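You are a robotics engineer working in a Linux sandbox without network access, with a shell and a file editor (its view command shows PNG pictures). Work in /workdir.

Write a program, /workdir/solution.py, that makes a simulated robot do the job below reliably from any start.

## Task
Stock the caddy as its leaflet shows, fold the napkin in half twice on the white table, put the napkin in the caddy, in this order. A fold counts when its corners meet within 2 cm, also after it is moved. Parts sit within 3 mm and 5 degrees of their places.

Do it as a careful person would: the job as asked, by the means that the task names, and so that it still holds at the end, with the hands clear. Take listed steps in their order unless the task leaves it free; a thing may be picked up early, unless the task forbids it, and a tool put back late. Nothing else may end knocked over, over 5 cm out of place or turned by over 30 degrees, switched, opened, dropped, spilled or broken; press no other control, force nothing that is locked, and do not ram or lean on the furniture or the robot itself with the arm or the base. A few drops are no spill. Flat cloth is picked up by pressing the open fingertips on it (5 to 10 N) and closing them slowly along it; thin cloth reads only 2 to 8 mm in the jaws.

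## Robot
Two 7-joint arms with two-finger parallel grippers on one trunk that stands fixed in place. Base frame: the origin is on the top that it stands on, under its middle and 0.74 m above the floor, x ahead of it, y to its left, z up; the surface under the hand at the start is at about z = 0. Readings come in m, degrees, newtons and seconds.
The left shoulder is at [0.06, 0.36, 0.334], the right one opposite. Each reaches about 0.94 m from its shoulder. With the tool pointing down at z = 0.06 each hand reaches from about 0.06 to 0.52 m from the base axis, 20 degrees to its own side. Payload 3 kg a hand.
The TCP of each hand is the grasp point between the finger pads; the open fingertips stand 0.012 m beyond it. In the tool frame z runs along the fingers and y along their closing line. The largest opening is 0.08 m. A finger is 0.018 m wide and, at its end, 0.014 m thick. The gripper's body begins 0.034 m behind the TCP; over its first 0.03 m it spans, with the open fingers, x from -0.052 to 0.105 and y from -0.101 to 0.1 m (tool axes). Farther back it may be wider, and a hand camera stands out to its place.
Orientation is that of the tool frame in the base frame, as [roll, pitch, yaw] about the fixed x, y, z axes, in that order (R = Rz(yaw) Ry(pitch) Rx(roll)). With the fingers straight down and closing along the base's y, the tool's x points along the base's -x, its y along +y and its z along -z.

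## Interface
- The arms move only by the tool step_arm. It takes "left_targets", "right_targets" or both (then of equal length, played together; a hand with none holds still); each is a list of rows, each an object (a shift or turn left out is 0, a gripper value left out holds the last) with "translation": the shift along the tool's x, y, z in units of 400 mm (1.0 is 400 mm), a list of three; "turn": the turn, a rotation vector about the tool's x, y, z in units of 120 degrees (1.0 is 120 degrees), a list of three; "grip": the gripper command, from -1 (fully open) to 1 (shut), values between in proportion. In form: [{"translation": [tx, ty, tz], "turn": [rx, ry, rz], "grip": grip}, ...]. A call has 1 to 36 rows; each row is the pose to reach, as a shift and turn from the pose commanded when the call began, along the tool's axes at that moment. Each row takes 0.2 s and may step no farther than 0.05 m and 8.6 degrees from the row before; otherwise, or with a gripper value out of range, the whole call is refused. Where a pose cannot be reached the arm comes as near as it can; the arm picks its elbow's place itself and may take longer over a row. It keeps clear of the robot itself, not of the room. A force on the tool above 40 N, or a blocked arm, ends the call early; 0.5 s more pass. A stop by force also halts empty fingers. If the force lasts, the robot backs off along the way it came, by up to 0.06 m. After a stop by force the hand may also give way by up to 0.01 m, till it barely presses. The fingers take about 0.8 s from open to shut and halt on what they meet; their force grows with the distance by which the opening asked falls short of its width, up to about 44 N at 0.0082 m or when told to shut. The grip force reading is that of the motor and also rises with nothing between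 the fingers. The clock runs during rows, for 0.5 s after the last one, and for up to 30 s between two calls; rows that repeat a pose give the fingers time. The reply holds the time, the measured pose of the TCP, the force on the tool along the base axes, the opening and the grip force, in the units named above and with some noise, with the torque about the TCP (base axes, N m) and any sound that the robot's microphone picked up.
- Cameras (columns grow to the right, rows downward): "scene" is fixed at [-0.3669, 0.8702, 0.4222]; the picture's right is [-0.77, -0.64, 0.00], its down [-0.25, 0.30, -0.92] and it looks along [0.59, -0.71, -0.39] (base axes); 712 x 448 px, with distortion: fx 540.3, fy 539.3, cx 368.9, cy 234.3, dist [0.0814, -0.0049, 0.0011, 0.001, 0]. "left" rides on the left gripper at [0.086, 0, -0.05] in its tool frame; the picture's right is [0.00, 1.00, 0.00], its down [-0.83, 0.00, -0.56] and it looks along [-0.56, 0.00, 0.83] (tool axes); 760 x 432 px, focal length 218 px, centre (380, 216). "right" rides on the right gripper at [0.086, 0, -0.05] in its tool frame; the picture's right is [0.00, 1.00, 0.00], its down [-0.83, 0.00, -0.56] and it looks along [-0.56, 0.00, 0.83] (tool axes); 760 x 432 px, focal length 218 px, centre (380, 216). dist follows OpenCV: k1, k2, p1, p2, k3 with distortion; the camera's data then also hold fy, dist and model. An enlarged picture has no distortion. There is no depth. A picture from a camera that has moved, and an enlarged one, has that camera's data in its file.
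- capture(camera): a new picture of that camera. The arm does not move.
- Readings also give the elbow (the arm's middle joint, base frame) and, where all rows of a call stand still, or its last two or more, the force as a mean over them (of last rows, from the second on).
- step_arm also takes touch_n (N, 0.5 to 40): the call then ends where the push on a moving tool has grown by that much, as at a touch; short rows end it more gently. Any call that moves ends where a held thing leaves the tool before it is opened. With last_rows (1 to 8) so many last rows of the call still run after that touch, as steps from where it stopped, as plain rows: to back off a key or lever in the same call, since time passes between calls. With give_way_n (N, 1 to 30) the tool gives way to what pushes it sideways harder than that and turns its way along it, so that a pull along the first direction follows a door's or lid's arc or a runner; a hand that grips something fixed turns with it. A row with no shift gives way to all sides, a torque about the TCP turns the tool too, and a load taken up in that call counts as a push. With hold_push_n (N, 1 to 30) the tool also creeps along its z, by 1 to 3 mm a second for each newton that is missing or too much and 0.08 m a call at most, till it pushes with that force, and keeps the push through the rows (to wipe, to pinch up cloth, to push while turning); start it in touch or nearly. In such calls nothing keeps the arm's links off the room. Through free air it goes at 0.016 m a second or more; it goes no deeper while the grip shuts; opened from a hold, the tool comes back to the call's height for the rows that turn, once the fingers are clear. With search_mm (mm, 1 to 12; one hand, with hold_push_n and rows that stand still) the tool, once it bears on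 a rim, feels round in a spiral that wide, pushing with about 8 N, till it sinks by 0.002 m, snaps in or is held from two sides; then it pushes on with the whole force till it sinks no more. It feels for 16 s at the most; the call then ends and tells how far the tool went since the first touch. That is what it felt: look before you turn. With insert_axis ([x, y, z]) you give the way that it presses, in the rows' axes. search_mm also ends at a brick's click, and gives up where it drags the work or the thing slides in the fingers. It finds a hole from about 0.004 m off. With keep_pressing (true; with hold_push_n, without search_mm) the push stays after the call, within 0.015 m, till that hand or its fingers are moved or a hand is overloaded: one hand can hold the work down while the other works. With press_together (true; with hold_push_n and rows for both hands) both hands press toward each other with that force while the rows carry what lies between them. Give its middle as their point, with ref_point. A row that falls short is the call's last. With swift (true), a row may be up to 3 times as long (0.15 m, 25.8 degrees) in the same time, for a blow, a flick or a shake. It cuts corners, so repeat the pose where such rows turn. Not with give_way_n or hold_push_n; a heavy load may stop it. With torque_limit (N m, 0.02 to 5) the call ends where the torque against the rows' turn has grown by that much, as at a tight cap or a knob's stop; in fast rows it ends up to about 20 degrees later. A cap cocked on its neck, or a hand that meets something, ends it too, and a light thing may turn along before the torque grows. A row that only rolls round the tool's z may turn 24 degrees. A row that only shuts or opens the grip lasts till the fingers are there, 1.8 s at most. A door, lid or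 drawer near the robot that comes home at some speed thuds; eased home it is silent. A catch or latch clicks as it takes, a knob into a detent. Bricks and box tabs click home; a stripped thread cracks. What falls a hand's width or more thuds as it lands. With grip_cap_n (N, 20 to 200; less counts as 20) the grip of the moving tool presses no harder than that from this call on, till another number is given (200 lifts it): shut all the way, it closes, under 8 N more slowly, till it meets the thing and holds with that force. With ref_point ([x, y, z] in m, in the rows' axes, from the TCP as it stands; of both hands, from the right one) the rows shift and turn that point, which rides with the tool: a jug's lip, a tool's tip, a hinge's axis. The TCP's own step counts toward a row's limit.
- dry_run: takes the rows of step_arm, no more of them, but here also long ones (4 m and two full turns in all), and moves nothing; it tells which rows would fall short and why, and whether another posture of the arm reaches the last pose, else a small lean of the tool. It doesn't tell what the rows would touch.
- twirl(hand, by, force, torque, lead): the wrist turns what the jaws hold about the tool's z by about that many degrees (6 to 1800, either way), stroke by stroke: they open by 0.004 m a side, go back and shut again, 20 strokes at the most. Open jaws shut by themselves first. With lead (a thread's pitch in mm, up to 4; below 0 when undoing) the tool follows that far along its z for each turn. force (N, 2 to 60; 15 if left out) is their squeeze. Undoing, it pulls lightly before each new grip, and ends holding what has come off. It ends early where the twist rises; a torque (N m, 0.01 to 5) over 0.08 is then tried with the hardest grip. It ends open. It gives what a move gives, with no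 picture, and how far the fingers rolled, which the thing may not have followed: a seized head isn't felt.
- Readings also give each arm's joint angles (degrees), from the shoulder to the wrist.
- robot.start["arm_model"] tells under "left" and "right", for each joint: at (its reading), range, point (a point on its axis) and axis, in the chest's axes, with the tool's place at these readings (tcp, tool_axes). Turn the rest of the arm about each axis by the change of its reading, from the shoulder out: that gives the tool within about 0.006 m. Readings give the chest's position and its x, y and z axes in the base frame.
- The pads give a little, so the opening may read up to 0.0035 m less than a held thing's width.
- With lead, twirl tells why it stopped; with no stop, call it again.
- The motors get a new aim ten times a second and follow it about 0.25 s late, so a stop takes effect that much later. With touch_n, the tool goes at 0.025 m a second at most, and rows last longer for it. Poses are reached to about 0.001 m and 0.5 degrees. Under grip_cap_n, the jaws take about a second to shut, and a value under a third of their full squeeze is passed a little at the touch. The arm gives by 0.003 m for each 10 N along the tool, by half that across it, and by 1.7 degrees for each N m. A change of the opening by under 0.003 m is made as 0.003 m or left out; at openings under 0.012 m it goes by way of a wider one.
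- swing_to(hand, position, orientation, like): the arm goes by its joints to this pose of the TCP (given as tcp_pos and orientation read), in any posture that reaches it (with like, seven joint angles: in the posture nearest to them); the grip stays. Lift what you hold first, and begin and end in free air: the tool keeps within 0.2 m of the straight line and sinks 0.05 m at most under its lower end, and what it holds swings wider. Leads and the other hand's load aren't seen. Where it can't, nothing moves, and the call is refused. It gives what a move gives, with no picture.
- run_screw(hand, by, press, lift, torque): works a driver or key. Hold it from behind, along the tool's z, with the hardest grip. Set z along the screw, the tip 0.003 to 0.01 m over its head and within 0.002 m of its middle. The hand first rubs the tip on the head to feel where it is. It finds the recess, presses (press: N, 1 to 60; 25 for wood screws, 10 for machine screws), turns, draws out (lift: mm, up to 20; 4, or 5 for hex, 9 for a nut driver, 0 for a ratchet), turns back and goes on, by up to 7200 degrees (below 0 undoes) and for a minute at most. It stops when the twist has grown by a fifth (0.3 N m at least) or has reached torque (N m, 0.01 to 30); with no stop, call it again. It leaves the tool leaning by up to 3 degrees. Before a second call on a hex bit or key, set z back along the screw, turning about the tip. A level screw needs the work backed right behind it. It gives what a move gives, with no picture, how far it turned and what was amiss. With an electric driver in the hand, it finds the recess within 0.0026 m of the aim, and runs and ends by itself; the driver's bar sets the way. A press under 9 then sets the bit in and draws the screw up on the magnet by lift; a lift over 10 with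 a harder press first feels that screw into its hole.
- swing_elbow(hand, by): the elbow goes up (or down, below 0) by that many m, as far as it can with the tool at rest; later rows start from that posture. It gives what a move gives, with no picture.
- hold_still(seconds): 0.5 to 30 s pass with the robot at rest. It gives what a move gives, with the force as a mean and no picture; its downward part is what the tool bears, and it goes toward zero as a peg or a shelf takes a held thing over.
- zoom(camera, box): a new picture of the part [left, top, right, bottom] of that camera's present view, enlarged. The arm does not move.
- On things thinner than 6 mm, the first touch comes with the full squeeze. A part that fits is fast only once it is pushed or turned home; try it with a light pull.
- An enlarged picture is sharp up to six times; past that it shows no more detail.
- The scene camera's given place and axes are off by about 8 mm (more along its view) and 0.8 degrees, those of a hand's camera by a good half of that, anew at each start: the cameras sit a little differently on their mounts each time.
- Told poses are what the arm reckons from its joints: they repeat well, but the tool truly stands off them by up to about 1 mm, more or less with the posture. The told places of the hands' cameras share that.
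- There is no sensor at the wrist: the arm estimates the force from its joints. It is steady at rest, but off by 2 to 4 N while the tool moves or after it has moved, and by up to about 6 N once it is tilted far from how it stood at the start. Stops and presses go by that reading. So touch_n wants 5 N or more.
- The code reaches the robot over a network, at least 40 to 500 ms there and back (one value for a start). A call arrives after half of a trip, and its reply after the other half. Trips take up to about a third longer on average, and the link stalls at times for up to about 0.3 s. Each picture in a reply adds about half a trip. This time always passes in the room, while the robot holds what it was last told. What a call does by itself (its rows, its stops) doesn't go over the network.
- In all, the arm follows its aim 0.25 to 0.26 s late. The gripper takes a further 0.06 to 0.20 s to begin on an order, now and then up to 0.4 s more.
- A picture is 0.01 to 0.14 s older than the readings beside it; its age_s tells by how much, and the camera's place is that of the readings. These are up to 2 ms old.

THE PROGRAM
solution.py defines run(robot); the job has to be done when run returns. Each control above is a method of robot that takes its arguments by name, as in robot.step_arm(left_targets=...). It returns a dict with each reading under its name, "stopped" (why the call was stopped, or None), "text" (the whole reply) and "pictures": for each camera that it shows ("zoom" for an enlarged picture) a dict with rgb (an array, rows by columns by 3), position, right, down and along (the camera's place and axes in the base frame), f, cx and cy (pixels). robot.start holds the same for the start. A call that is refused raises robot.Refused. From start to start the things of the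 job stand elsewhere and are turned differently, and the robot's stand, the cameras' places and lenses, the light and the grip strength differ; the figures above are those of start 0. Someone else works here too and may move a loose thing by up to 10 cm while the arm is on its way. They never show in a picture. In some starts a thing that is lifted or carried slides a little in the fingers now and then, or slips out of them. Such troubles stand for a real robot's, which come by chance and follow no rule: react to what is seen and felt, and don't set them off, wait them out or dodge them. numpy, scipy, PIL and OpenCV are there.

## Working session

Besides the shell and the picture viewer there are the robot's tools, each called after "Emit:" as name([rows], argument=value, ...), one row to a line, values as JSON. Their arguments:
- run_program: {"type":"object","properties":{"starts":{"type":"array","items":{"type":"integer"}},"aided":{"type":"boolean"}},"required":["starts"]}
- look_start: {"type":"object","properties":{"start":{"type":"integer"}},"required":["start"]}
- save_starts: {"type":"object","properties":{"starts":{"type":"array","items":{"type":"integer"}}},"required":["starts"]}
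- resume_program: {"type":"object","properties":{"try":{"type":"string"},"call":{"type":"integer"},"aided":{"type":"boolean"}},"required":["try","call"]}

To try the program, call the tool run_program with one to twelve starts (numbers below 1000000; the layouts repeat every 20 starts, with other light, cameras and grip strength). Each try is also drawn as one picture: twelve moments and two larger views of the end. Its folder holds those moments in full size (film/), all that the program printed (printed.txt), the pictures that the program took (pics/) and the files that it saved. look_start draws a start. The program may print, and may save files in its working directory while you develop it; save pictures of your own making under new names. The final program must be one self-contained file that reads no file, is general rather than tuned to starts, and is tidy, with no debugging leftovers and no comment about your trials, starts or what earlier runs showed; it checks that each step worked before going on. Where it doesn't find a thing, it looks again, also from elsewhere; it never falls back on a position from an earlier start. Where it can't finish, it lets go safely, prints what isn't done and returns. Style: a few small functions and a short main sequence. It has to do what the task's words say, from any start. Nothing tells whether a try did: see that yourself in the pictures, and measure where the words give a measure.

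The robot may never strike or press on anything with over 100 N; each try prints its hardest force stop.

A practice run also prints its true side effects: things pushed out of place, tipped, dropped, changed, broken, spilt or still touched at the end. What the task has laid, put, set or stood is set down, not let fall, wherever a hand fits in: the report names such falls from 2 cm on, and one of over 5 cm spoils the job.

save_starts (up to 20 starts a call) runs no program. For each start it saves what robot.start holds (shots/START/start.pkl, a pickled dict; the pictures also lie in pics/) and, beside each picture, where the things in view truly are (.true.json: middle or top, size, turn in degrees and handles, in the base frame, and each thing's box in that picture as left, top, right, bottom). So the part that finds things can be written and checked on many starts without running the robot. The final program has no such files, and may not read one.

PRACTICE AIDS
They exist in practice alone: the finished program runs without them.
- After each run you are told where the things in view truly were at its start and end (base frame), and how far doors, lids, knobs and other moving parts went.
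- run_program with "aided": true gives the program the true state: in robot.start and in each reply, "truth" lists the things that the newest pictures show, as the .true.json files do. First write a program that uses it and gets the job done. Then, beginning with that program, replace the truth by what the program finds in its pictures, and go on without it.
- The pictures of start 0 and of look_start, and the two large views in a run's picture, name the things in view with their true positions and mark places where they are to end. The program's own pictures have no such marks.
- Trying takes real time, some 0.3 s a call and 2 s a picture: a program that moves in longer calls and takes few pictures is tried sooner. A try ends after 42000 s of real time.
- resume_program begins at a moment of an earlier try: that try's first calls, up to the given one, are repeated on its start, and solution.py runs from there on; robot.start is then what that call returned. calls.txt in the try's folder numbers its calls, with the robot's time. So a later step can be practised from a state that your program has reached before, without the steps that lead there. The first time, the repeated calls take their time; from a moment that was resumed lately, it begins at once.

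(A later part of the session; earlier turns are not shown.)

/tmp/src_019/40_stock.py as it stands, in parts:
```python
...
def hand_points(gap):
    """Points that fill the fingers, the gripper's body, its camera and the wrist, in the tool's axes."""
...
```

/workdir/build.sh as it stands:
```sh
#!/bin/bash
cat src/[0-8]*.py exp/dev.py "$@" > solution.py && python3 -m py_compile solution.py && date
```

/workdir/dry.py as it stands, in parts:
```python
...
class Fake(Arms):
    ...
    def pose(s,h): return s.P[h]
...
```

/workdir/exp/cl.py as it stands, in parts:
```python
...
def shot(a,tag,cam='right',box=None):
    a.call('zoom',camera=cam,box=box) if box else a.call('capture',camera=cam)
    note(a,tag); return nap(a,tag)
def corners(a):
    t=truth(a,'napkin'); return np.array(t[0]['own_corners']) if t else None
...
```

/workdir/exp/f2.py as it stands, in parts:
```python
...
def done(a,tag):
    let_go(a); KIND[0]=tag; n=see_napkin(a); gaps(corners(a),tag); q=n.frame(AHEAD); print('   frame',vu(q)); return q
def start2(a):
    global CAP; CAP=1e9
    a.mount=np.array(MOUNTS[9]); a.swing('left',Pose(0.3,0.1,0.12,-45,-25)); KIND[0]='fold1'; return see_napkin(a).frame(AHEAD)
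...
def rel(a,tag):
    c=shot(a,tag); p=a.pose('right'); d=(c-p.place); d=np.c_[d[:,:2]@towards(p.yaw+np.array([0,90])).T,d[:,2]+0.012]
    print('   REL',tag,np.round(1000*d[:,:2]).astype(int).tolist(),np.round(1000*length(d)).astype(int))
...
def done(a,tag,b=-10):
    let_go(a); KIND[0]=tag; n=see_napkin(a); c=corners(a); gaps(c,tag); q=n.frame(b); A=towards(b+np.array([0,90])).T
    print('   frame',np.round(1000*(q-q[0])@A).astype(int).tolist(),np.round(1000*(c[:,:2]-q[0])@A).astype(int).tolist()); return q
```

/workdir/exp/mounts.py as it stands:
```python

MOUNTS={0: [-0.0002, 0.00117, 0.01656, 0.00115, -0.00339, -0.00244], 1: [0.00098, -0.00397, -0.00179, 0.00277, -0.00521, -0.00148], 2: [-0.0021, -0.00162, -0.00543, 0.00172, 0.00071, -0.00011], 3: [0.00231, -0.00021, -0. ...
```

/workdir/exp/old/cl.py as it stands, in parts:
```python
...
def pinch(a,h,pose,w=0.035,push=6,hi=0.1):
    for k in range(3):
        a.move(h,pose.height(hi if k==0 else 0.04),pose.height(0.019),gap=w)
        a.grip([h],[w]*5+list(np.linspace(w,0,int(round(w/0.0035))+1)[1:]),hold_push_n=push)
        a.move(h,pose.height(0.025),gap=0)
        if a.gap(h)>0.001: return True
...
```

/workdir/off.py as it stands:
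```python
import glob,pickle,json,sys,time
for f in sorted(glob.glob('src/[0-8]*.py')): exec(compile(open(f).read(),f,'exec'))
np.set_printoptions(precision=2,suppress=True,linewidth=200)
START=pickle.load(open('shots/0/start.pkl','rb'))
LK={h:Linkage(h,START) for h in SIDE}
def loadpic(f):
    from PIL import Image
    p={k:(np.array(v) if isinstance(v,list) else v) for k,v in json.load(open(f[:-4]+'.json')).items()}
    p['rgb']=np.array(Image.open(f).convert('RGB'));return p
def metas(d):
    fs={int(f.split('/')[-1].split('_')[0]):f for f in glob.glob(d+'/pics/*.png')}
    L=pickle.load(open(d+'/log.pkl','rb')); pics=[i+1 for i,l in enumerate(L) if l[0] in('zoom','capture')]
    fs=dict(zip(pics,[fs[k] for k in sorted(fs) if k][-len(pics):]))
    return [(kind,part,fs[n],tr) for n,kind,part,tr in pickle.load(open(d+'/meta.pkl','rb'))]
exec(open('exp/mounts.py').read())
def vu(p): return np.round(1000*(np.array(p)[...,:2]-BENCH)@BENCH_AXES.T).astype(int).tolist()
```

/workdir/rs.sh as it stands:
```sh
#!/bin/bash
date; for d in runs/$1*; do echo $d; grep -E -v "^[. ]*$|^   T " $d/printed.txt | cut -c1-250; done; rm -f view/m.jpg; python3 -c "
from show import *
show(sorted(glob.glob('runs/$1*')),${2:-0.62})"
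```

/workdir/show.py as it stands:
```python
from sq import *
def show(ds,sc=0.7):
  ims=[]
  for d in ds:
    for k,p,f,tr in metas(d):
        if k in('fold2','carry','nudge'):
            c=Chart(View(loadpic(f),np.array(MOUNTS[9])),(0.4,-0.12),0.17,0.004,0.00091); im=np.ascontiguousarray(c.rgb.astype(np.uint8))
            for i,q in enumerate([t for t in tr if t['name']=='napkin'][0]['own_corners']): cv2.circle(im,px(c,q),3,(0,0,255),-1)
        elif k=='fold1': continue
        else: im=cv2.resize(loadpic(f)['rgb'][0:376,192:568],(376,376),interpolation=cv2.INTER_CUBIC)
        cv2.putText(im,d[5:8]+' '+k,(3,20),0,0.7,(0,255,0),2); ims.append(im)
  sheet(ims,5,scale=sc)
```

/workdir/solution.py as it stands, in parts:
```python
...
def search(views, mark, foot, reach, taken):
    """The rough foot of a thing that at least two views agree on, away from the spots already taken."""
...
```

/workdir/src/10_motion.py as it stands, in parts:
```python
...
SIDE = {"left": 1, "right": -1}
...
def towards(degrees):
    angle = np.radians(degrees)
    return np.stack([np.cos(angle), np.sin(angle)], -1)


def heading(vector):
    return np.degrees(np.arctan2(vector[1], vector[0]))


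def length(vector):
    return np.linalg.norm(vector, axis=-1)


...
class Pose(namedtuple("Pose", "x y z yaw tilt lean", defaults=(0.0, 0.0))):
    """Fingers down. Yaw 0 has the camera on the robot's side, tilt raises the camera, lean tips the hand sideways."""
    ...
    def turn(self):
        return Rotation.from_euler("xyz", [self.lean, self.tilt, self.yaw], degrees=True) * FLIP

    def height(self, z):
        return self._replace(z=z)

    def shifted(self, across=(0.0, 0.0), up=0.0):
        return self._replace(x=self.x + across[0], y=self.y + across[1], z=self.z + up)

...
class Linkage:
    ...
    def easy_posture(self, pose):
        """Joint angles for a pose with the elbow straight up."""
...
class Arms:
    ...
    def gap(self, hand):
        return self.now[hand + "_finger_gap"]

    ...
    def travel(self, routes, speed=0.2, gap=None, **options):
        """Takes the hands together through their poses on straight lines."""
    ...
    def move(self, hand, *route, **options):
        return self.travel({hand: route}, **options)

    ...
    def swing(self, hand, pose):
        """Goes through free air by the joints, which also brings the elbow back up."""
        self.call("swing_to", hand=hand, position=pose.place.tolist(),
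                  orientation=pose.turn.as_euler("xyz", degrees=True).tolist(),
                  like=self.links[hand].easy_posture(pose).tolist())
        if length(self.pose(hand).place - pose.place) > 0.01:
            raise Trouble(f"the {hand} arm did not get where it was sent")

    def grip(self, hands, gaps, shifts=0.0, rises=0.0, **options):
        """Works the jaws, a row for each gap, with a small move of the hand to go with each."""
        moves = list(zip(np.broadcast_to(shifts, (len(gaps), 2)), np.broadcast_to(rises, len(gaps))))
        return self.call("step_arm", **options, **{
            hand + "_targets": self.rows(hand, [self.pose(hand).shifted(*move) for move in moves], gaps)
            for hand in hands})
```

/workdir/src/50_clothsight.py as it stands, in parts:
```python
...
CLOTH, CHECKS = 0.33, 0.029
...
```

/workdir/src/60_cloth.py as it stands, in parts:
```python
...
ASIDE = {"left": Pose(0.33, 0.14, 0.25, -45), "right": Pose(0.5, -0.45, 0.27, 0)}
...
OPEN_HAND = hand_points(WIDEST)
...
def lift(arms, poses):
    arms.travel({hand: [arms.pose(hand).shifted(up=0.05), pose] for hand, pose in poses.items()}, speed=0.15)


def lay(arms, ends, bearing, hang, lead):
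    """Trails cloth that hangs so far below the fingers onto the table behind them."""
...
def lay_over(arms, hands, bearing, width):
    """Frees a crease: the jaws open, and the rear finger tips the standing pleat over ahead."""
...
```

Emit:
resume_program(try="021_start9", call=53, aided=true)

```text
start 9: the program ran to its end; ended at 155 s after 26 calls; force stops 0; side effects: none; picture: runs/029_start9/film.png
truly, at the start (base frame, m): white salt shaker middle [0.402, -0.447, 0.04], turned 90.0 degrees; black pepper shaker middle [0.402, -0.52, 0.04], turned 90.0 degrees; hot sauce bottle middle [0.402, -0.593, 0.064], turned -90.0 degrees; honey pot middle [0.328, -0.56, 0.031], turned 90.0 degrees; honey pot lid middle [0.328, -0.48, 0.021], turned 90.0 degrees; steel shaker cap middle [0.254, -0.447, 0.014], turned 90.0 degrees; steel shaker cap middle [0.254, -0.52, 0.014], turned 90.0 degrees; napkin middle [0.411, -0.239, 0.024], its own corners [[0.364, -0.354, 0.004], [0.411, -0.261, 0.001], [0.502, -0.132, 0.001], [0.342, -0.228, 0.006]], 22% lying open; white table top [0.365, -0.085, 0.0], turned -90.0 degrees; caddy top [0.328, -0.52, 0.006], turned -90.0 degrees; wooden table caddy middle [0.357, -0.52, 0.011], turned -90.0 degrees; leaflet middle [0.626, 0.28, 0.133], turned -89.0 degrees
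truly, at the end (base frame, m): white salt shaker middle [0.402, -0.447, 0.04], turned 90.0 degrees; black pepper shaker middle [0.402, -0.52, 0.04], turned 90.0 degrees; hot sauce bottle middle [0.402, -0.593, 0.064], turned -90.0 degrees; honey pot middle [0.328, -0.56, 0.031], turned 90.0 degrees; honey pot lid middle [0.328, -0.48, 0.021], turned 90.0 degrees; steel shaker cap middle [0.254, -0.447, 0.014], turned 90.0 degrees; steel shaker cap middle [0.254, -0.52, 0.014], turned 90.0 degrees; black sauce cap middle [0.254, -0.593, 0.015], turned 90.0 degrees; napkin middle [0.473, -0.132, 0.005], its own corners [[0.377, -0.146, 0.001], [0.383, -0.12, 0.001], [0.364, -0.125, 0.001], [0.394, -0.1, 0.009]], 27% lying open; white table top [0.365, -0.085, 0.0], turned -90.0 degrees; caddy top [0.328, -0.52, 0.006], turned -90.0 degrees; blue shorts middle [0.334, 0.352, 0.04], its own corners (two of the hem, then the upper outer ends) [[0.391, 0.168, 0.034], [0.407, 0.186, 0.042], [0.487, 0.3, 0.033], [0.487, 0.289, 0.042]], the middle of its top edge [0.495, 0.48, 0.048], 33% lying open; folded beige shorts middle [0.346, 0.325, 0.024], turned -89.0 degrees; folded grey shorts middle [0.338, 0.322, 0.008], turned -91.0 degrees; leaflet middle [0.626, 0.28, 0.133], turned -89.0 degrees; green jar lid middle [0.374, 0.593, 0.011], turned 90.0 degrees
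```

```bash
cd /workdir && ./rs.sh 029 0.9; grep "   T hang" runs/029*/printed.txt | head -3
```

```text
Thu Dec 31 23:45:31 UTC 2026
runs/029_start9
  S 0.0594 0.0137 [-3.7, -0.7, 20.6] [ 11.  11. -11. -11.] [0. 0. 1. 1.] 
  S 0.0392 0.0137 [-2.4, 1.6, 20.3] [ 22.  22. -21. -21.] [0. 0. 2. 2.] 
  S 0.0246 0.0142 [-2.1, 0.3, 1.8] [ 27.  21. -20. -22.] [-4. -0.  1.  1.] stopped in row 5 (right hand): the held thing left the tool; the commanded pose is now the measured one
  S 0.0075 0.014 [0.1, -1.6, 19.6] [ 34.  26. -20. -31.] [-3. -0.  1. -0.] 
   REL hang2 [[-61, -4], [-51, 2], [-67, 5], [-52, 47]] [152 151 189 157]
   REL laid2 [[-70, 113], [-49, 127], [-68, 116], [-29, 133]] [135 138 136 136]
   REL dragged [[-70, 113], [-49, 129], [-66, 138], [-27, 140]] [133 139 153 142]
   GAPS fold2 {'01': 26, '02': 24, '03': 49, '12': 19, '13': 24, '23': 39}
   frame [[0, 0], [160, 4], [163, 187], [-4, 169]] [[-9, 138], [13, 154], [-5, 163], [34, 163]]
real 257.3594205379486 23:45:11
   T hang2 [[-15, -37], [-6, -30], [-22, -27], [-6, 14]] z [47 44 10 46] open 0.08 top 0.205
```

View /workdir/view/m.jpg

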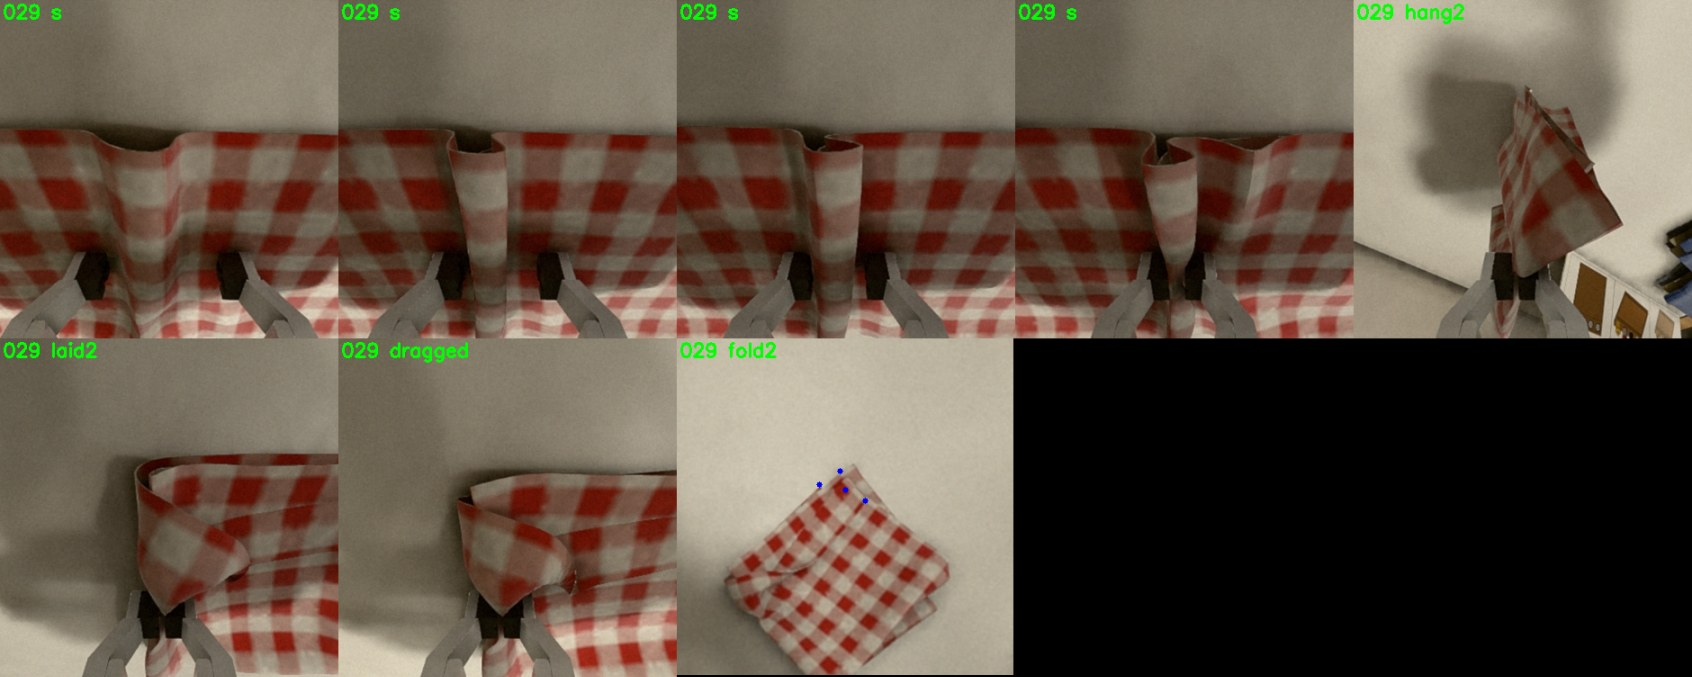

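```bash
cd /workdir
cat dry.py | head -40; python3 - <<'EOF'
import json,glob
for s in range(20):
    L=None
    for f in glob.glob(f'shots/{s}/pics/*.true.json'):
        j=json.load(open(f)); th=j if isinstance(j,list) else j.get('things',j)
        for t in th:
            if t['name']=='leaflet': L=t
    print(s,{k:v for k,v in L.items() if k not in('box','name')} if L else None)
EOF
```

```text
from off import *
import off
class Fake(Arms):
    def __init__(s): s.links=LK; s.now={'left_ft_force':np.zeros(3),'right_ft_force':np.zeros(3)}; s.P={}
    def pose(s,h): return s.P[h]
    def call(s,*a,**k): pass
    def rows(s,*a,**k): pass
    def gap(s,h): return 0.002
    def swing(s,h,p): p=LK[h].unwound(p); s.P[h]=p; s.now[h+'_joint angles']=LK[h].easy_posture(p)
    def travel(s,routes,speed=0.2,gap=None,**o):
        lines=[[s.P[h],*map(LK[h].unwound,r)] for h,r in routes.items()]
        T=dict(zip(routes,between(lines,speed)))
        if 'touch_n' in o and len(T)==2:
            k=1+sum(length(l.spot-r.spot)<s.taut for l,r in zip(T['left'],T['right'])); T={h:t[:k] for h,t in T.items()}
        for h,t in T.items():
            q=s.now[h+'_joint angles']; ok=LK[h].follows(q,t); m=99;e=-9
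            for p in t:
                q=LK[h].solve(q,p); lo,hi=LK[h].model['range'].T; m=min(m,*(q-lo),*(hi-q)); e=max(e,SIDE[h]*(LK[h].forward(q)[3][3][1]-LK[h].shoulder[1]))
            s.now[h+'_joint angles']=q; s.P[h]=t[-1]; print(f"{h[0]}{'' if ok else '!!'}{m:.0f}/{e*100:.0f}",end=' ')
        return {'stopped':None}
0 {'centre': [0.659, 0.196, 0.133], 'size': [0.42, 0.193, 0.265], 'yaw': -97.0, 'tilt': 0, 'foot_top_z': [0.0, 0.265]}
1 {'centre': [0.632, 0.268, 0.133], 'size': [0.42, 0.193, 0.265], 'yaw': -95.0, 'tilt': 0, 'foot_top_z': [0.0, 0.265]}
2 {'centre': [0.632, 0.228, 0.133], 'size': [0.42, 0.193, 0.265], 'yaw': -94.0, 'tilt': 0, 'foot_top_z': [0.0, 0.265]}
3 {'centre': [0.643, 0.222, 0.133], 'size': [0.42, 0.193, 0.265], 'yaw': -90.0, 'tilt': 0, 'foot_top_z': [0.0, 0.265]}
4 {'centre': [0.649, 0.197, 0.133], 'size': [0.42, 0.193, 0.265], 'yaw': -92.0, 'tilt': 0, 'foot_top_z': [0.0, 0.265]}
5 {'centre': [0.651, 0.173, 0.133], 'size': [0.42, 0.193, 0.265], 'yaw': -89.0, 'tilt': 0, 'foot_top_z': [0.0, 0.265]}
6 {'centre': [0.67, 0.295, 0.133], 'size': [0.42, 0.193, 0.265], 'yaw': -87.0, 'tilt': 0, 'foot_top_z': [0.0, 0.265]}
7 {'centre': [0.639, 0.263, 0.133], 'size': [0.42, 0.193, 0.265], 'yaw': -93.0, 'tilt': 0, 'foot_top_z': [0.0, 0.265]}
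8 {'centre': [0.66, 0.186, 0.133], 'size': [0.42, 0.193, 0.265], 'yaw': -88.0, 'tilt': 0, 'foot_top_z': [0.0, 0.265]}
9 {'centre': [0.626, 0.28, 0.133], 'size': [0.42, 0.193, 0.265], 'yaw': -89.0, 'tilt': 0, 'foot_top_z': [0.0, 0.265]}
10 None
11 {'centre': [0.65, 0.236, 0.133], 'size': [0.42, 0.193, 0.265], 'yaw': -101.0, 'tilt': 0, 'foot_top_z': [0.0, 0.265]}
12 {'centre': [0.625, 0.179, 0.133], 'size': [0.42, 0.193, 0.265], 'yaw': -93.0, 'tilt': 0, 'foot_top_z': [0.0, 0.265]}
13 {'centre': [0.671, 0.192, 0.133], 'size': [0.42, 0.193, 0.265], 'yaw': -86.0, 'tilt': 0, 'foot_top_z': [0.0, 0.265]}
14 {'centre': [0.644, 0.239, 0.133], 'size': [0.42, 0.193, 0.265], 'yaw': -94.0, 'tilt': 0, 'foot_top_z': [0.0, 0.265]}
15 {'centre': [0.673, 0.241, 0.133], 'size': [0.42, 0.193, 0.265], 'yaw': -88.0, 'tilt': 0, 'foot_top_z': [0.0, 0.265]}
16 {'centre': [0.643, 0.296, 0.133], 'size': [0.42, 0.193, 0.265], 'yaw': -94.0, 'tilt': 0, 'foot_top_z': [0.0, 0.265]}
17 {'centre': [0.675, 0.244, 0.133], 'size': [0.42, 0.193, 0.265], 'yaw': -88.0, 'tilt': 0, 'foot_top_z': [0.0, 0.265]}
18 {'centre': [0.641, 0.237, 0.133], 'size': [0.42, 0.193, 0.265], 'yaw': -93.0, 'tilt': 0, 'foot_top_z': [0.0, 0.265]}
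19 {'centre': [0.654, 0.254, 0.133], 'size': [0.42, 0.193, 0.265], 'yaw': -98.0, 'tilt': 0, 'foot_top_z': [0.0, 0.265]}
```

```bash
cd /workdir && cat > leaf.py <<'EOF'
from dry import *
import json,glob
LF=[]
for s in range(20):
    for f in glob.glob(f'shots/{s}/pics/*.true.json'):
        j=json.load(open(f)); th=j if isinstance(j,list) else j.get('things',j)
        L=[t for t in th if t['name']=='leaflet']
        if L: LF.append((s,L[0]['centre'],L[0]['yaw'])); break
def body(gap=0.05):
    ring=lambda r,z:[(r*c,r*s,z) for c,s in towards(np.arange(0,360,20))]
    return np.vstack([hand_points(gap)]+[ring(0.045,z) for z in np.arange(-0.1,-0.2,-0.02)]+[ring(0.06,z) for z in np.arange(-0.2,-0.31,-0.02)])
B=body()
def leaf(pose):
    P=pose.place+pose.turn.apply(B); out=[]
    for s,c,yaw in LF:
        d=P-np.array(c); n=towards(yaw+90); w=towards(yaw)
        a=d[:,:2]@n; b=d[:,:2]@w; z=d[:,2]; sl=np.array([0.193,0.265])/0.328
        along=a*sl[0]+z*sl[1]; nor=-a*sl[1]+z*sl[0]
        e=np.stack([np.abs(along)-0.164,np.abs(b)-0.21,nor-0.003],1)
        out.append((length(np.maximum(e,0))+np.minimum(e.max(1),0)).min())
    return min(out),LF[int(np.argmin(out))][0],out[9]
def mutual(p,q,g=0.05):
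    from scipy.spatial import cKDTree
    b=body(g); return cKDTree(p.place+p.turn.apply(b)).query(q.place+q.turn.apply(b))[0].min()
EOF
python3 - <<'EOF'
from leaf import *
S=LK['right'].shoulder
for head in (40,50,60):
  for az in (15,20,25,30,35,40):
    r=S+0.40*towards(az); l=r+0.125*towards(head)
    R=Pose(*r,0.015,head); L=Pose(*l,0.017,head,33)
    cr=r+0.143*towards(head); u=towards(head+90)
    L1=Pose(*(cr+0.15*u),0.022,head-90); R1=Pose(*(cr-0.15*u),0.022,head-90)
    print(head,az,'R',r.round(3),'leaf',np.round(leaf(L),3),'mut %.3f'%mutual(L,R),LK['left'].easy_posture(L).round(),LK['right'].easy_posture(R)[3].round(),'f1 ymax %.3f'%(L1.place+L1.turn.apply(OPEN_HAND))[:,1].max(),'%.3f %.3f'%(leaf(L1)[0],leaf(R1)[0]))
EOF
```

```text
40 15 R [ 0.45 -0.26] leaf [-0.   12.    0.09] mut 0.012 [39. 61.  3. 72. 36. 58. 59.] 153.0 f1 ymax 0.045 -0.001 0.147
40 20 R [ 0.44 -0.22] leaf [-0.01 12.    0.06] mut 0.012 [38. 55.  3. 82. 37. 55. 54.] 153.0 f1 ymax 0.078 0.009 0.115
40 25 R [ 0.42 -0.19] leaf [-0.01 12.    0.04] mut 0.012 [37. 50.  3. 91. 39. 53. 50.] 153.0 f1 ymax 0.111 0.018 0.085
40 30 R [ 0.41 -0.16] leaf [-0.01 12.    0.03] mut 0.012 [ 36.  46.   3. 100.  41.  50.  47.] 153.0 f1 ymax 0.141 0.032 0.058
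40 35 R [ 0.39 -0.13] leaf [-0.01 12.    0.03] mut 0.012 [ 35.  42.   3. 107.  43.  48.  43.] 153.0 f1 ymax 0.171 0.049 0.029
40 40 R [ 0.37 -0.1 ] leaf [ 0.   12.    0.04] mut 0.012 [ 34.  38.   3. 114.  45.  46.  39.] 153.0 f1 ymax 0.199 0.068 0.000
50 15 R [ 0.45 -0.26] leaf [-0.   12.    0.07] mut 0.012 [39. 54.  4. 86. 42. 48. 61.] 153.0 f1 ymax 0.046 0.036 0.110
50 20 R [ 0.44 -0.22] leaf [-0.01 12.    0.05] mut 0.012 [37. 50.  4. 94. 44. 46. 56.] 153.0 f1 ymax 0.080 0.041 0.077
50 25 R [ 0.42 -0.19] leaf [-0.   12.    0.04] mut 0.012 [ 36.  46.   4. 101.  46.  44.  52.] 153.0 f1 ymax 0.112 0.054 0.044
50 30 R [ 0.41 -0.16] leaf [-0.01 12.    0.04] mut 0.012 [ 35.  42.   4. 108.  48.  42.  48.] 153.0 f1 ymax 0.143 0.069 0.013
50 35 R [ 0.39 -0.13] leaf [-0.   12.    0.05] mut 0.012 [ 34.  38.   4. 115.  51.  41.  44.] 153.0 f1 ymax 0.172 0.087 -0.017
50 40 R [ 0.37 -0.1 ] leaf [-0.01 12.    0.04] mut 0.012 [ 34.  35.   4. 122.  54.  39.  39.] 153.0 f1 ymax 0.200 0.106 -0.038
60 15 R [ 0.45 -0.26] leaf [ 0.01 12.    0.07] mut 0.012 [39. 49.  6. 96. 49. 38. 63.] 153.0 f1 ymax 0.045 0.074 0.068
60 20 R [ 0.44 -0.22] leaf [ 0.01 12.    0.06] mut 0.012 [ 37.  45.   6. 103.  52.  37.  58.] 153.0 f1 ymax 0.078 0.079 0.035
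60 25 R [ 0.42 -0.19] leaf [ 0.   12.    0.05] mut 0.012 [ 36.  42.   6. 109.  55.  36.  53.] 153.0 f1 ymax 0.110 0.093 0.002
60 30 R [ 0.41 -0.16] leaf [-0.   12.    0.06] mut 0.012 [ 35.  38.   6. 116.  58.  35.  48.] 153.0 f1 ymax 0.141 0.108 -0.029
60 35 R [ 0.39 -0.13] leaf [-0.01 12.    0.05] mut 0.012 [ 35.  35.   5. 122.  62.  34.  43.] 153.0 f1 ymax 0.171 0.127 -0.047
60 40 R [ 0.37 -0.1 ] leaf [-0.   12.    0.05] mut 0.012 [ 34.  32.   5. 128.  66.  34.  38.] 153.0 f1 ymax 0.199 0.149 -0.056
```

```bash
cd /workdir && for r in 022 023 024 025; do echo == $r; grep -E -v "^[. ]*$|^   T |pinch|GAPS|frame|real" runs/$r*/printed.txt | cut -c1-210 | head -24; done; ls runs/023_start9 exp/old
```

```text
== 022
== 023
== 024
EXC Trouble('a move ended early: out of reach') [('run', 941), ('main', 1040), ('fold2seq', 1025), ('move', 190), ('travel', 184)]
== 025
   fence [12, 10] 0.0124 stopped in row 17 (right hand): the force on the tool passed its limit at 40 N (the readings are from after the stop); the commanded pose is now the measured one
   fence [-17, 9] 0.0126 stopped in row 10 (right hand): the force on the tool passed its limit at 44 N (the readings are from after the stop); the commanded pose is now the measured one
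exp/old:
cl.py
e10.py
e11.py
e13.py
e2.py
e3.py
e5.py
e6.py
e7.py
e8.py
e9.py

runs/023_start9:
calls.txt
film
film.png
log.pkl
meta.pkl
pics
printed.txt
solution.py
```

```bash
cd /workdir && tail -22 runs/023_start9/solution.py | cut -c1-220; cat runs/023_start9/printed.txt | head -20 | cut -c1-200; grep -h -i -o -E ".{60}(meet|other arm|itself).{80}" runs/*/printed.txt | sort | uniq -c | sort -rn | head; python3 - <<'EOF'
import pickle,glob,re
seen=0
for f in sorted(glob.glob('runs/*/log.pkl')):
    try: L=pickle.load(open(f,'rb'))
    except Exception: continue
    for i,(n,kw,r) in enumerate(L):
        t=r.get('text','')
        if re.search('other arm|itself|would meet',t):
            print(f[5:17],i,n,r['left_tcp_pos'],r['left_orientation'],r['right_tcp_pos'],r['right_orientation'],[l for l in t.split('\n') if re.search('other arm|itself|would meet',l)][0][:200]); seen+=1
            break
EOF
```

```text
    bearing = heading(q[2:].sum(0) - q[:2].sum(0)) - 90; way=towards(bearing)
    G={'right':Pose(*((q[0]+q[3])/2+inset*way),0,bearing,-8),'left':Pose(*((q[1]+q[2])/2-inset*way),0,bearing,30)}
    pinch(a,G,w); shot(a,'pinch2')
    hang = (CLOTH - w) / 2
    lift(a,{h:a.pose(h).height(hang+0.05) for h in G}); shot(a,'hang2')
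    d=bench(0.075,-0.12)-q.mean(0)
    lay(a,{h:a.pose(h).shifted(d).height(0.022) for h in G},bearing-90,hang,0.04); shot(a,'laid2')
    lay_over(a,G,bearing-90,w)
def carry(a,q,d,off=0,push=8):
    b=heading(q[1]-q[0]); n=towards(b+90); w=d+0.015
    pinch(a,{'right':Pose(*(q[:2].mean(0)+(d-w/2)*n-off*towards(b)),0,b)},w,push,n); shot(a,'pinch3')
    hang=0.17-d+off/2
    lift(a,{'right':a.pose('right').height(hang+0.05)}); shot(a,'hang3','left')
    lay(a,{'right':Pose(*bench(0.075-off,-0.11),0.022,AHEAD)},AHEAD-90,hang,0.02); shot(a,'laid3')
    lay_over(a,['right'],AHEAD-90,0.05)
def done(a,tag):
    let_go(a); KIND[0]=tag; n=see_napkin(a); gaps(corners(a),tag); q=n.frame(AHEAD); print('   frame',vu(q)); return q
def start2(a):
    global CAP; CAP=1e9
    a.mount=np.array(MOUNTS[9]); a.swing('left',Pose(0.3,0.1,0.12,-45,-25)); KIND[0]='fold1'; return see_napkin(a).frame(AHEAD)
def main(a):
    q=start2(a); fold2both(a,q,0.08); q=done(a,'fold2'); a.swing('left',Pose(0.3,0.1,0.12,-45,-25)); carry(a,q,0.035,0.02); q=done(a,'carry')
   T fold1 [[-24, -201], [-16, -189], [-20, 141], [-23, 131]] z [1 1 1 1] open 0.52 top 0.013
   pinch ('right', [-8, -33], 40, 0.0719) ('left', [125, -32], 40, 0.0722) 132 stopped in row 7 (right hand): the force on the tool passed its limit at 47 N (the readings are from after the stop); the
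EXC Trouble('the fingers did not catch the cloth') [('run', 941), ('main', 1021), ('fold2both', 1002), ('pinch', 739)]
real 70.04934978485107 21:50:06
.
.
.
                                                                                                                                                                                                        
      1 hand would fall short: row 5, 6, 7, 8 (row 5: the arm would meet the robot's body; short by 0.013 m and 4.0 degrees; another posture of the arm 
      1 hand would fall short: row 3, 4, 5, 6 (row 3: the arm would meet the robot's body; short by 0.007 m and 0.0 degrees; another posture of the arm 
      1 fall short: row 5, 6, 7, 8, 9, 10, 11 (row 5: the arm would meet the robot's body; short by 0.013 m and 4.0 degrees; another posture of the arm 
      1 d fall short: row 3, 4, 5, 6, 7, 8, 9 (row 3: the arm would meet the robot's body; short by 0.007 m and 0.0 degrees; another posture of the arm 
      1 d fall short: row 10, 11, 12, 13, 14 (row 10: the arm would meet the robot's body; short by 0.013 m and 8.0 degrees; another posture of the arm 
      1 at 44 N (the readings are from after the stop) (hand on the other arm); the commanded pose is now the measured one') [('run', 816), ('main', 869), ('
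      1 at 40 N (the readings are from after the stop) (hand on the other arm); the commanded pose is now the measured one') [('run', 819), ('main', 906), ('
      1 : row 10, 11, 12, 13, 14, 15, 16, 17 (row 10: the arm would meet the robot's body; short by 0.013 m and 8.0 degrees; another posture of the arm 
004_start6/l 6 step_arm [0.3964, 0.1004, 0.0143] [-179.6, -0.1, -90.0] [0.2722, -0.1492, 0.0465] [179.9, 0.2, -150.1] right hand out of reach, approached as far as the arm can: row 9 (row 9: the arm would meet the other arm; short by 0.026 m and 0.0 degrees)
005_start2/l 10 step_arm [0.3243, -0.158, 0.241] [179.9, 0.0, 92.5] [0.3776, -0.3313, 0.2539] [179.8, -0.2, -82.6] left hand out of reach, approached as far as the arm can: row 11 (row 11: the arm would meet the other arm; short by 0.019 m and 5.0 degrees)
006_start6/l 8 step_arm [0.2096, -0.0306, 0.0792] [-180.0, 0.0, 135.4] [0.3056, -0.275, 0.1138] [-179.8, 0.1, -96.4] right hand out of reach, approached as far as the arm can: row 3 (row 3: the arm would meet the robot's body; short by 0.004 m and 0.0 degrees)
017_start3/l 105 step_arm [0.3909, 0.0322, 0.1957] [-180.0, -0.7, 130.6] [0.275, -0.1322, 0.1932] [179.9, -9.5, 171.4] stopped in row 8 (right hand): the force on the tool passed its limit at 44 N (the readings are from after the stop) (hand on the other arm); the commanded pose is now the measured one
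019_start1/l 15 step_arm [0.3035, 0.0638, 0.2311] [179.8, -0.2, 129.9] [0.452, -0.0217, 0.0905] [-179.9, 0.0, -152.6] left hand out of reach, approached as far as the arm can: row 3 (row 3: the arm would meet the other arm; short by 0.01 m and 0.0 degrees)
019_start5/l 30 step_arm [0.3045, 0.0644, 0.1612] [-179.5, 0.1, 39.8] [0.4007, -0.0861, 0.1043] [179.4, 0.0, -178.2] stopped in row 2 (left hand): the force on the tool passed its limit at 40 N (the readings are from after the stop) (hand on the other arm); the commanded pose is now the measured one
019_start6/l 26 step_arm [0.2202, -0.0524, 0.1024] [-180.0, -0.1, 130.0] [0.449, -0.0444, 0.1203] [179.7, 0.0, 172.9] left hand out of reach, approached as far as the arm can: row 3 (row 3: the arm would meet the other arm; short by 0.03 m and 0.0 degrees)
020_start10/ 49 step_arm [0.2915, -0.0723, 0.0593] [179.9, 0.0, -28.8] [0.4555, -0.1917, 0.0544] [179.7, -0.2, -8.3] left hand out of reach, approached as far as the arm can: row 25 (row 25: the arm would meet the other arm; short by 0.003 m and 0.0 degrees)
020_start6/l 31 step_arm [0.2558, 0.0952, 0.0287] [-179.6, 9.5, -33.5] [0.4125, -0.0421, 0.0414] [-175.5, -1.5, 51.5] stopped in row 1 (left hand): the force on the tool passed its limit at 52 N (the readings are from after the stop) (hand on the other arm); the commanded pose is now the measured one
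020_start8/l 65 step_arm [0.2861, 0.0822, 0.1558] [-180.0, 0.0, 129.2] [0.4314, -0.0115, 0.1333] [179.9, 0.1, -31.8] left hand out of reach, approached as far as the arm can: row 5 (row 5: the arm would meet the other arm; short by 0.004 m and 0.0 degrees)
024_start9/l 10 step_arm [0.2942, -0.0451, 0.1283] [-179.9, -34.9, 40.4] [0.4917, -0.0822, 0.0138] [179.9, -0.1, 40.4] left hand out of reach, approached as far as the arm can: row 1 (row 1: the arm would meet the other arm; short by 0.03 m and 0.0 degrees)
```

```bash
cd /workdir
cat > exp/v.py <<'EOF'
def main(a):
    q=start2(a); a.swing('left',ASIDE['left']); c0=corners(a)
    bearing = heading(q[2:].sum(0) - q[:2].sum(0)) - 90; way=towards(bearing); u=towards(bearing+90)
    def rep(tag,cam='right'):
        c=shot(a,tag,cam); print('  S',tag,a.gap('left'),a.gap('right'),np.round(1000*(c-c0)[:,:2]@u),np.round(1000*(c-c0)[:,:2]@way))
    g=Pose(*q.mean(0),0.0175,bearing); w=0.05
    pinch(a,{'right':g},w,12); rep('pinch')
    a.grip(['right'],[0,0,0.02,0.04,0.04,0.04],rises=[0.006,0.008,0.008,0.008,0.02,0.045]); rep('open')
    R=g.shifted(-0.06*way); L=g.shifted(0.065*way,0.003)._replace(tilt=33)
    a.move('right',R.height(0.06)); a.swing('left',L.height(0.13).shifted(0.16*u)); a.move('left',L.height(0.063),gap=0.04); rep('over','left')
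    a.travel({'left':[L],'right':[R]},speed=0.08); print(a.now['left_ft_force'],a.now['right_ft_force'])
    a.grip(SIDE,[0.03,0.022,0.014,0.007,0]); rep('both')
    hang = (CLOTH - w) / 2 + 0.005
    lift(a,{h:a.pose(h).shifted(-0.03*way+0.06*u,hang+0.035) for h in SIDE}); rel(a,'hang2')
    lay(a,{h:p.shifted(-0.03*way-0.04*u,0.005) for h,p in (('left',L),('right',R))},bearing-90,hang,0.04); rel(a,'laid2')
    a.travel({h:[a.pose(h).shifted(-0.03*u)] for h in SIDE},speed=0.08); rel(a,'dragged')
    lay_over(a,SIDE,bearing-90,w)
    a.travel({h:[a.pose(h).shifted(up=0.05)] for h in SIDE}); a.move('left',a.pose('left').shifted(0.2*u,0.04))
    done(a,'fold2',bearing)
EOF
./build.sh exp/mounts.py exp/cl.py exp/f2.py exp/v.py
```

```text
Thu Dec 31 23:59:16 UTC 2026
```

Emit:
resume_program(try="021_start9", call=53, aided=true)

```text
start 9: the program ran to its end; ended at 165 s after 32 calls; force stops 0; side effects: none; picture: runs/030_start9/film.png
truly, at the start (base frame, m): white salt shaker middle [0.402, -0.447, 0.04], turned 90.0 degrees; black pepper shaker middle [0.402, -0.52, 0.04], turned 90.0 degrees; hot sauce bottle middle [0.402, -0.593, 0.064], turned -90.0 degrees; honey pot middle [0.328, -0.56, 0.031], turned 90.0 degrees; honey pot lid middle [0.328, -0.48, 0.021], turned 90.0 degrees; steel shaker cap middle [0.254, -0.447, 0.014], turned 90.0 degrees; steel shaker cap middle [0.254, -0.52, 0.014], turned 90.0 degrees; napkin middle [0.411, -0.239, 0.024], its own corners [[0.364, -0.354, 0.004], [0.411, -0.261, 0.001], [0.502, -0.132, 0.001], [0.342, -0.228, 0.006]], 22% lying open; white table top [0.365, -0.085, 0.0], turned -90.0 degrees; caddy top [0.328, -0.52, 0.006], turned -90.0 degrees; wooden table caddy middle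 [0.357, -0.52, 0.011], turned -90.0 degrees; leaflet middle [0.626, 0.28, 0.133], turned -89.0 degrees
truly, at the end (base frame, m): white salt shaker middle [0.402, -0.447, 0.04], turned 90.0 degrees; black pepper shaker middle [0.402, -0.52, 0.04], turned 90.0 degrees; hot sauce bottle middle [0.402, -0.593, 0.064], turned -90.0 degrees; honey pot middle [0.328, -0.56, 0.031], turned 90.0 degrees; honey pot lid middle [0.328, -0.48, 0.021], turned 90.0 degrees; steel shaker cap middle [0.254, -0.447, 0.014], turned 90.0 degrees; steel shaker cap middle [0.254, -0.52, 0.014], turned 90.0 degrees; black sauce cap middle [0.254, -0.593, 0.015], turned 90.0 degrees; napkin middle [0.437, -0.138, 0.005], its own corners [[0.325, -0.163, 0.001], [0.411, -0.11, 0.001], [0.35, -0.092, 0.001], [0.325, -0.13, 0.001]], 29% lying open; white table top [0.365, -0.085, 0.0], turned -90.0 degrees; caddy top [0.328, -0.52, 0.006], turned -90.0 degrees; blue shorts middle [0.334, 0.352, 0.04], its own corners (two of the hem, then the upper outer ends) [[0.391, 0.168, 0.034], [0.407, 0.186, 0.042], [0.487, 0.3, 0.033], [0.487, 0.289, 0.042]], the middle of its top edge [0.495, 0.48, 0.048], 33% lying open; folded beige shorts middle [0.346, 0.325, 0.024], turned -89.0 degrees; folded grey shorts middle [0.338, 0.322, 0.008], turned -91.0 degrees; leaflet middle [0.626, 0.28, 0.133], turned -89.0 degrees; wooden table caddy middle [0.357, -0.52, 0.011], turned -90.0 degrees
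```

```bash
cd /workdir && ./rs.sh 030 0.9; grep "   T hang" runs/030*/printed.txt | head -3
```

```text
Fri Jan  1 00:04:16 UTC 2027
runs/030_start9
   pinch ('right', [59, -32], 40, 0.002) 133 
  S pinch 0.0801 0.002 [ 23.   8.  -9. -23.] [1. 3. 3. 1.]
  S open 0.0801 0.0398 [ 19.   3.  -5. -19.] [-1.  3.  3. -2.]
  S over 0.04 0.0398 [ 19.   3.  -5. -19.] [-1.  3.  3. -2.]
[-1.5, 2.7, 0.8] [-1.4, 0.5, 1.4]
  S both 0.0022 0.002 [ 17.   2.  -5. -19.] [ 4.  8. 14.  7.]
   REL hang2 [[-14, -24], [56, -22], [31, 9], [-9, 13]] [155 194 187 151]
   REL laid2 [[-30, 122], [66, 101], [38, 122], [-9, 146]] [126 121 128 147]
   REL dragged [[-31, 121], [69, 109], [33, 155], [-10, 147]] [126 129 158 147]
   GAPS fold2 {'01': 101, '02': 75, '03': 33, '12': 63, '13': 88, '23': 45}
   frame [[0, 0], [155, 6], [204, 186], [-3, 181]] [[-6, 147], [94, 132], [59, 185], [15, 172]]
real 253.72845768928528 00:03:55
   T hang2 [[-46, 3], [24, 5], [-1, 36], [-41, 40]] z [33  1  1 35] open 0.09 top 0.204
```

View /workdir/view/m.jpg

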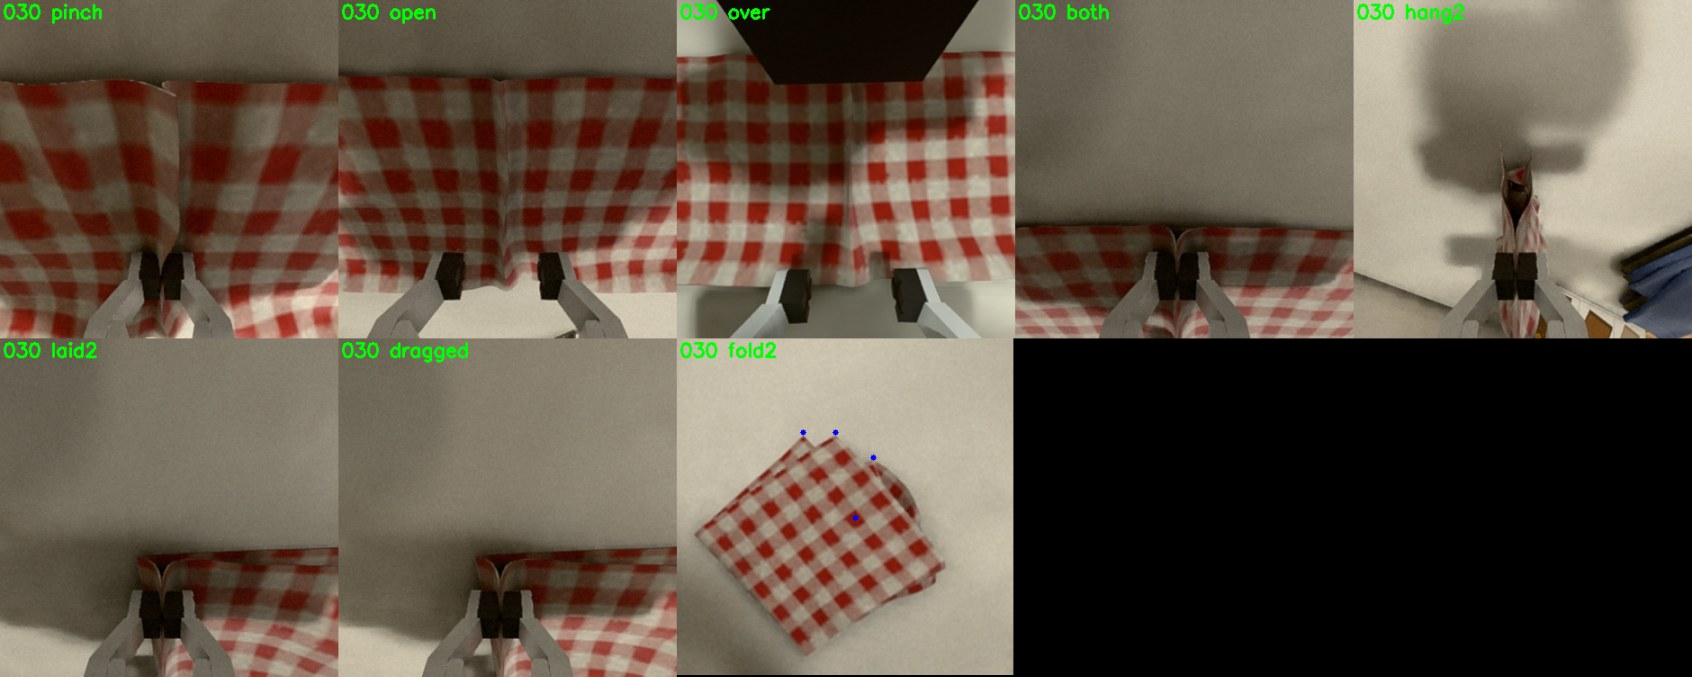

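```bash
cd /workdir
cat > exp/v.py <<'EOF'
def main(a):
    q=start2(a); a.swing('left',ASIDE['left']); c0=corners(a)
    bearing = heading(q[2:].sum(0) - q[:2].sum(0)) - 90; way=towards(bearing); u=towards(bearing+90)
    def rep(tag,cam='right'):
        c=shot(a,tag,cam); print('  S',tag,a.gap('left'),a.gap('right'),a.pose('right').z,a.now['right_ft_force'][2],np.round(1000*(c-c0)[:,:2]@u),np.round(1000*(c-c0)[:,:2]@way))
    g=Pose(*(q.mean(0)+0.0075*u),0.0175,bearing); w=0.068
    R=g.shifted(-0.056*way); L=g.shifted(0.068*way,0.003)._replace(tilt=33)
    a.swing('right',R.height(0.1)); a.move('right',R.height(0.045),gap=w); a.move('right',R.height(0.019))
    r=a.grip(['right'],[w]*5+list(np.linspace(w,w-0.042,13)[1:]),hold_push_n=14); print(r['stopped']); rep('pleat')
    g1=a.gap('right'); a.grip(['right'],[g1]*3+list(np.linspace(g1,0,6)[1:]),rises=0.0075); rep('shut')
    a.swing('left',L.height(0.13).shifted(0.16*u)); a.move('left',L.height(0.063),gap=0.05); rep('over','left')
    a.move('left',L,speed=0.08)
    a.grip(['left'],[0.04,0.03,0.022,0.014,0.007,0]); rep('both','left')
    hang = 0.15
    lift(a,{h:a.pose(h).shifted(-0.03*way+0.06*u,hang+0.035) for h in SIDE}); rel(a,'hang2')
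    lay(a,{h:p.shifted(-0.03*way-0.04*u,0.005) for h,p in (('left',L),('right',R))},bearing-90,hang,0.04); rel(a,'laid2')
    a.travel({h:[a.pose(h).shifted(-0.03*u)] for h in SIDE},speed=0.08); rel(a,'dragged')
    lay_over(a,SIDE,bearing-90,0.05)
    a.travel({h:[a.pose(h).shifted(up=0.05)] for h in SIDE}); a.move('left',a.pose('left').shifted(0.2*u,0.04))
    done(a,'fold2',bearing)
EOF
./build.sh exp/mounts.py exp/cl.py exp/f2.py exp/v.py
```

```text
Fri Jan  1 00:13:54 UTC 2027
```

Emit:
resume_program(try="021_start9", call=53, aided=true)

```text
start 9: the program ran to its end; ended at 169 s after 31 calls; force stops 1, the hardest at 82 N; side effects: none; picture: runs/031_start9/film.png
truly, at the start (base frame, m): white salt shaker middle [0.402, -0.447, 0.04], turned 90.0 degrees; black pepper shaker middle [0.402, -0.52, 0.04], turned 90.0 degrees; hot sauce bottle middle [0.402, -0.593, 0.064], turned -90.0 degrees; honey pot middle [0.328, -0.56, 0.031], turned 90.0 degrees; honey pot lid middle [0.328, -0.48, 0.021], turned 90.0 degrees; steel shaker cap middle [0.254, -0.447, 0.014], turned 90.0 degrees; steel shaker cap middle [0.254, -0.52, 0.014], turned 90.0 degrees; napkin middle [0.411, -0.239, 0.024], its own corners [[0.364, -0.354, 0.004], [0.411, -0.261, 0.001], [0.502, -0.132, 0.001], [0.342, -0.228, 0.006]], 22% lying open; white table top [0.365, -0.085, 0.0], turned -90.0 degrees; caddy top [0.328, -0.52, 0.006], turned -90.0 degrees; wooden table caddy middle [0.357, -0.52, 0.011], turned -90.0 degrees; leaflet middle [0.626, 0.28, 0.133], turned -89.0 degrees
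truly, at the end (base frame, m): white salt shaker middle [0.402, -0.447, 0.04], turned 90.0 degrees; black pepper shaker middle [0.402, -0.52, 0.04], turned 90.0 degrees; hot sauce bottle middle [0.402, -0.593, 0.064], turned -90.0 degrees; honey pot middle [0.328, -0.56, 0.031], turned 90.0 degrees; honey pot lid middle [0.328, -0.48, 0.021], turned 90.0 degrees; steel shaker cap middle [0.254, -0.447, 0.014], turned 90.0 degrees; steel shaker cap middle [0.254, -0.52, 0.014], turned 90.0 degrees; black sauce cap middle [0.254, -0.593, 0.015], turned 90.0 degrees; napkin middle [0.439, -0.147, 0.004], its own corners [[0.335, -0.127, 0.001], [0.339, -0.11, 0.001], [0.323, -0.116, 0.001], [0.33, -0.136, 0.002]], 27% lying open; white table top [0.365, -0.085, 0.0], turned -90.0 degrees; caddy top [0.328, -0.52, 0.006], turned -90.0 degrees; blue shorts middle [0.334, 0.352, 0.04], its own corners (two of the hem, then the upper outer ends) [[0.391, 0.168, 0.034], [0.407, 0.186, 0.042], [0.487, 0.3, 0.033], [0.487, 0.289, 0.042]], the middle of its top edge [0.495, 0.48, 0.048], 33% lying open; folded beige shorts middle [0.346, 0.325, 0.024], turned -89.0 degrees; folded grey shorts middle [0.338, 0.322, 0.008], turned -91.0 degrees; leaflet middle [0.626, 0.28, 0.133], turned -89.0 degrees; wooden table caddy middle [0.357, -0.52, 0.011], turned -90.0 degrees
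```

```bash
cd /workdir && ./rs.sh 031 0.9; grep "   T hang" runs/031*/printed.txt | head -3
```

```text
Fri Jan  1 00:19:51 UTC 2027
runs/031_start9
stopped in row 13 (right hand): the force on the tool passed its limit at 82 N (the readings are from after the stop); the commanded pose is now the measured one
  S pleat 0.0801 0.0392 0.0143 6.9 [ 17.  16. -14. -15.] [-9. -8. -8. -7.]
  S shut 0.0801 0.0084 0.0209 1.1 [ 26.  17. -19. -34.] [-16.  -9. -12. -17.]
  S over 0.0499 0.0084 0.021 1.4 [ 27.  17. -19. -34.] [-16.  -9. -12. -17.]
  S both 0.0033 0.0084 0.021 1.3 [ 26.  17. -18. -30.] [-0.  5.  8.  2.]
   REL hang2 [[-7, -11], [5, 1], [-10, 13], [-14, 25]] [157 158 161 131]
   REL laid2 [[-5, 137], [9, 147], [-7, 154], [-15, 132]] [137 148 154 134]
   REL dragged [[-6, 137], [7, 148], [-9, 153], [-17, 133]] [137 148 154 134]
   GAPS fold2 {'01': 17, '02': 16, '03': 10, '12': 17, '13': 27, '23': 21}
   frame [[0, 0], [158, -15], [191, 148], [15, 181]] [[22, 165], [36, 175], [20, 181], [13, 161]]
real 318.84044909477234 00:19:30
   T hang2 [[-34, 25], [-22, 36], [-37, 48], [-41, 60]] z [38 36 34 67] open 0.08 top 0.21
```

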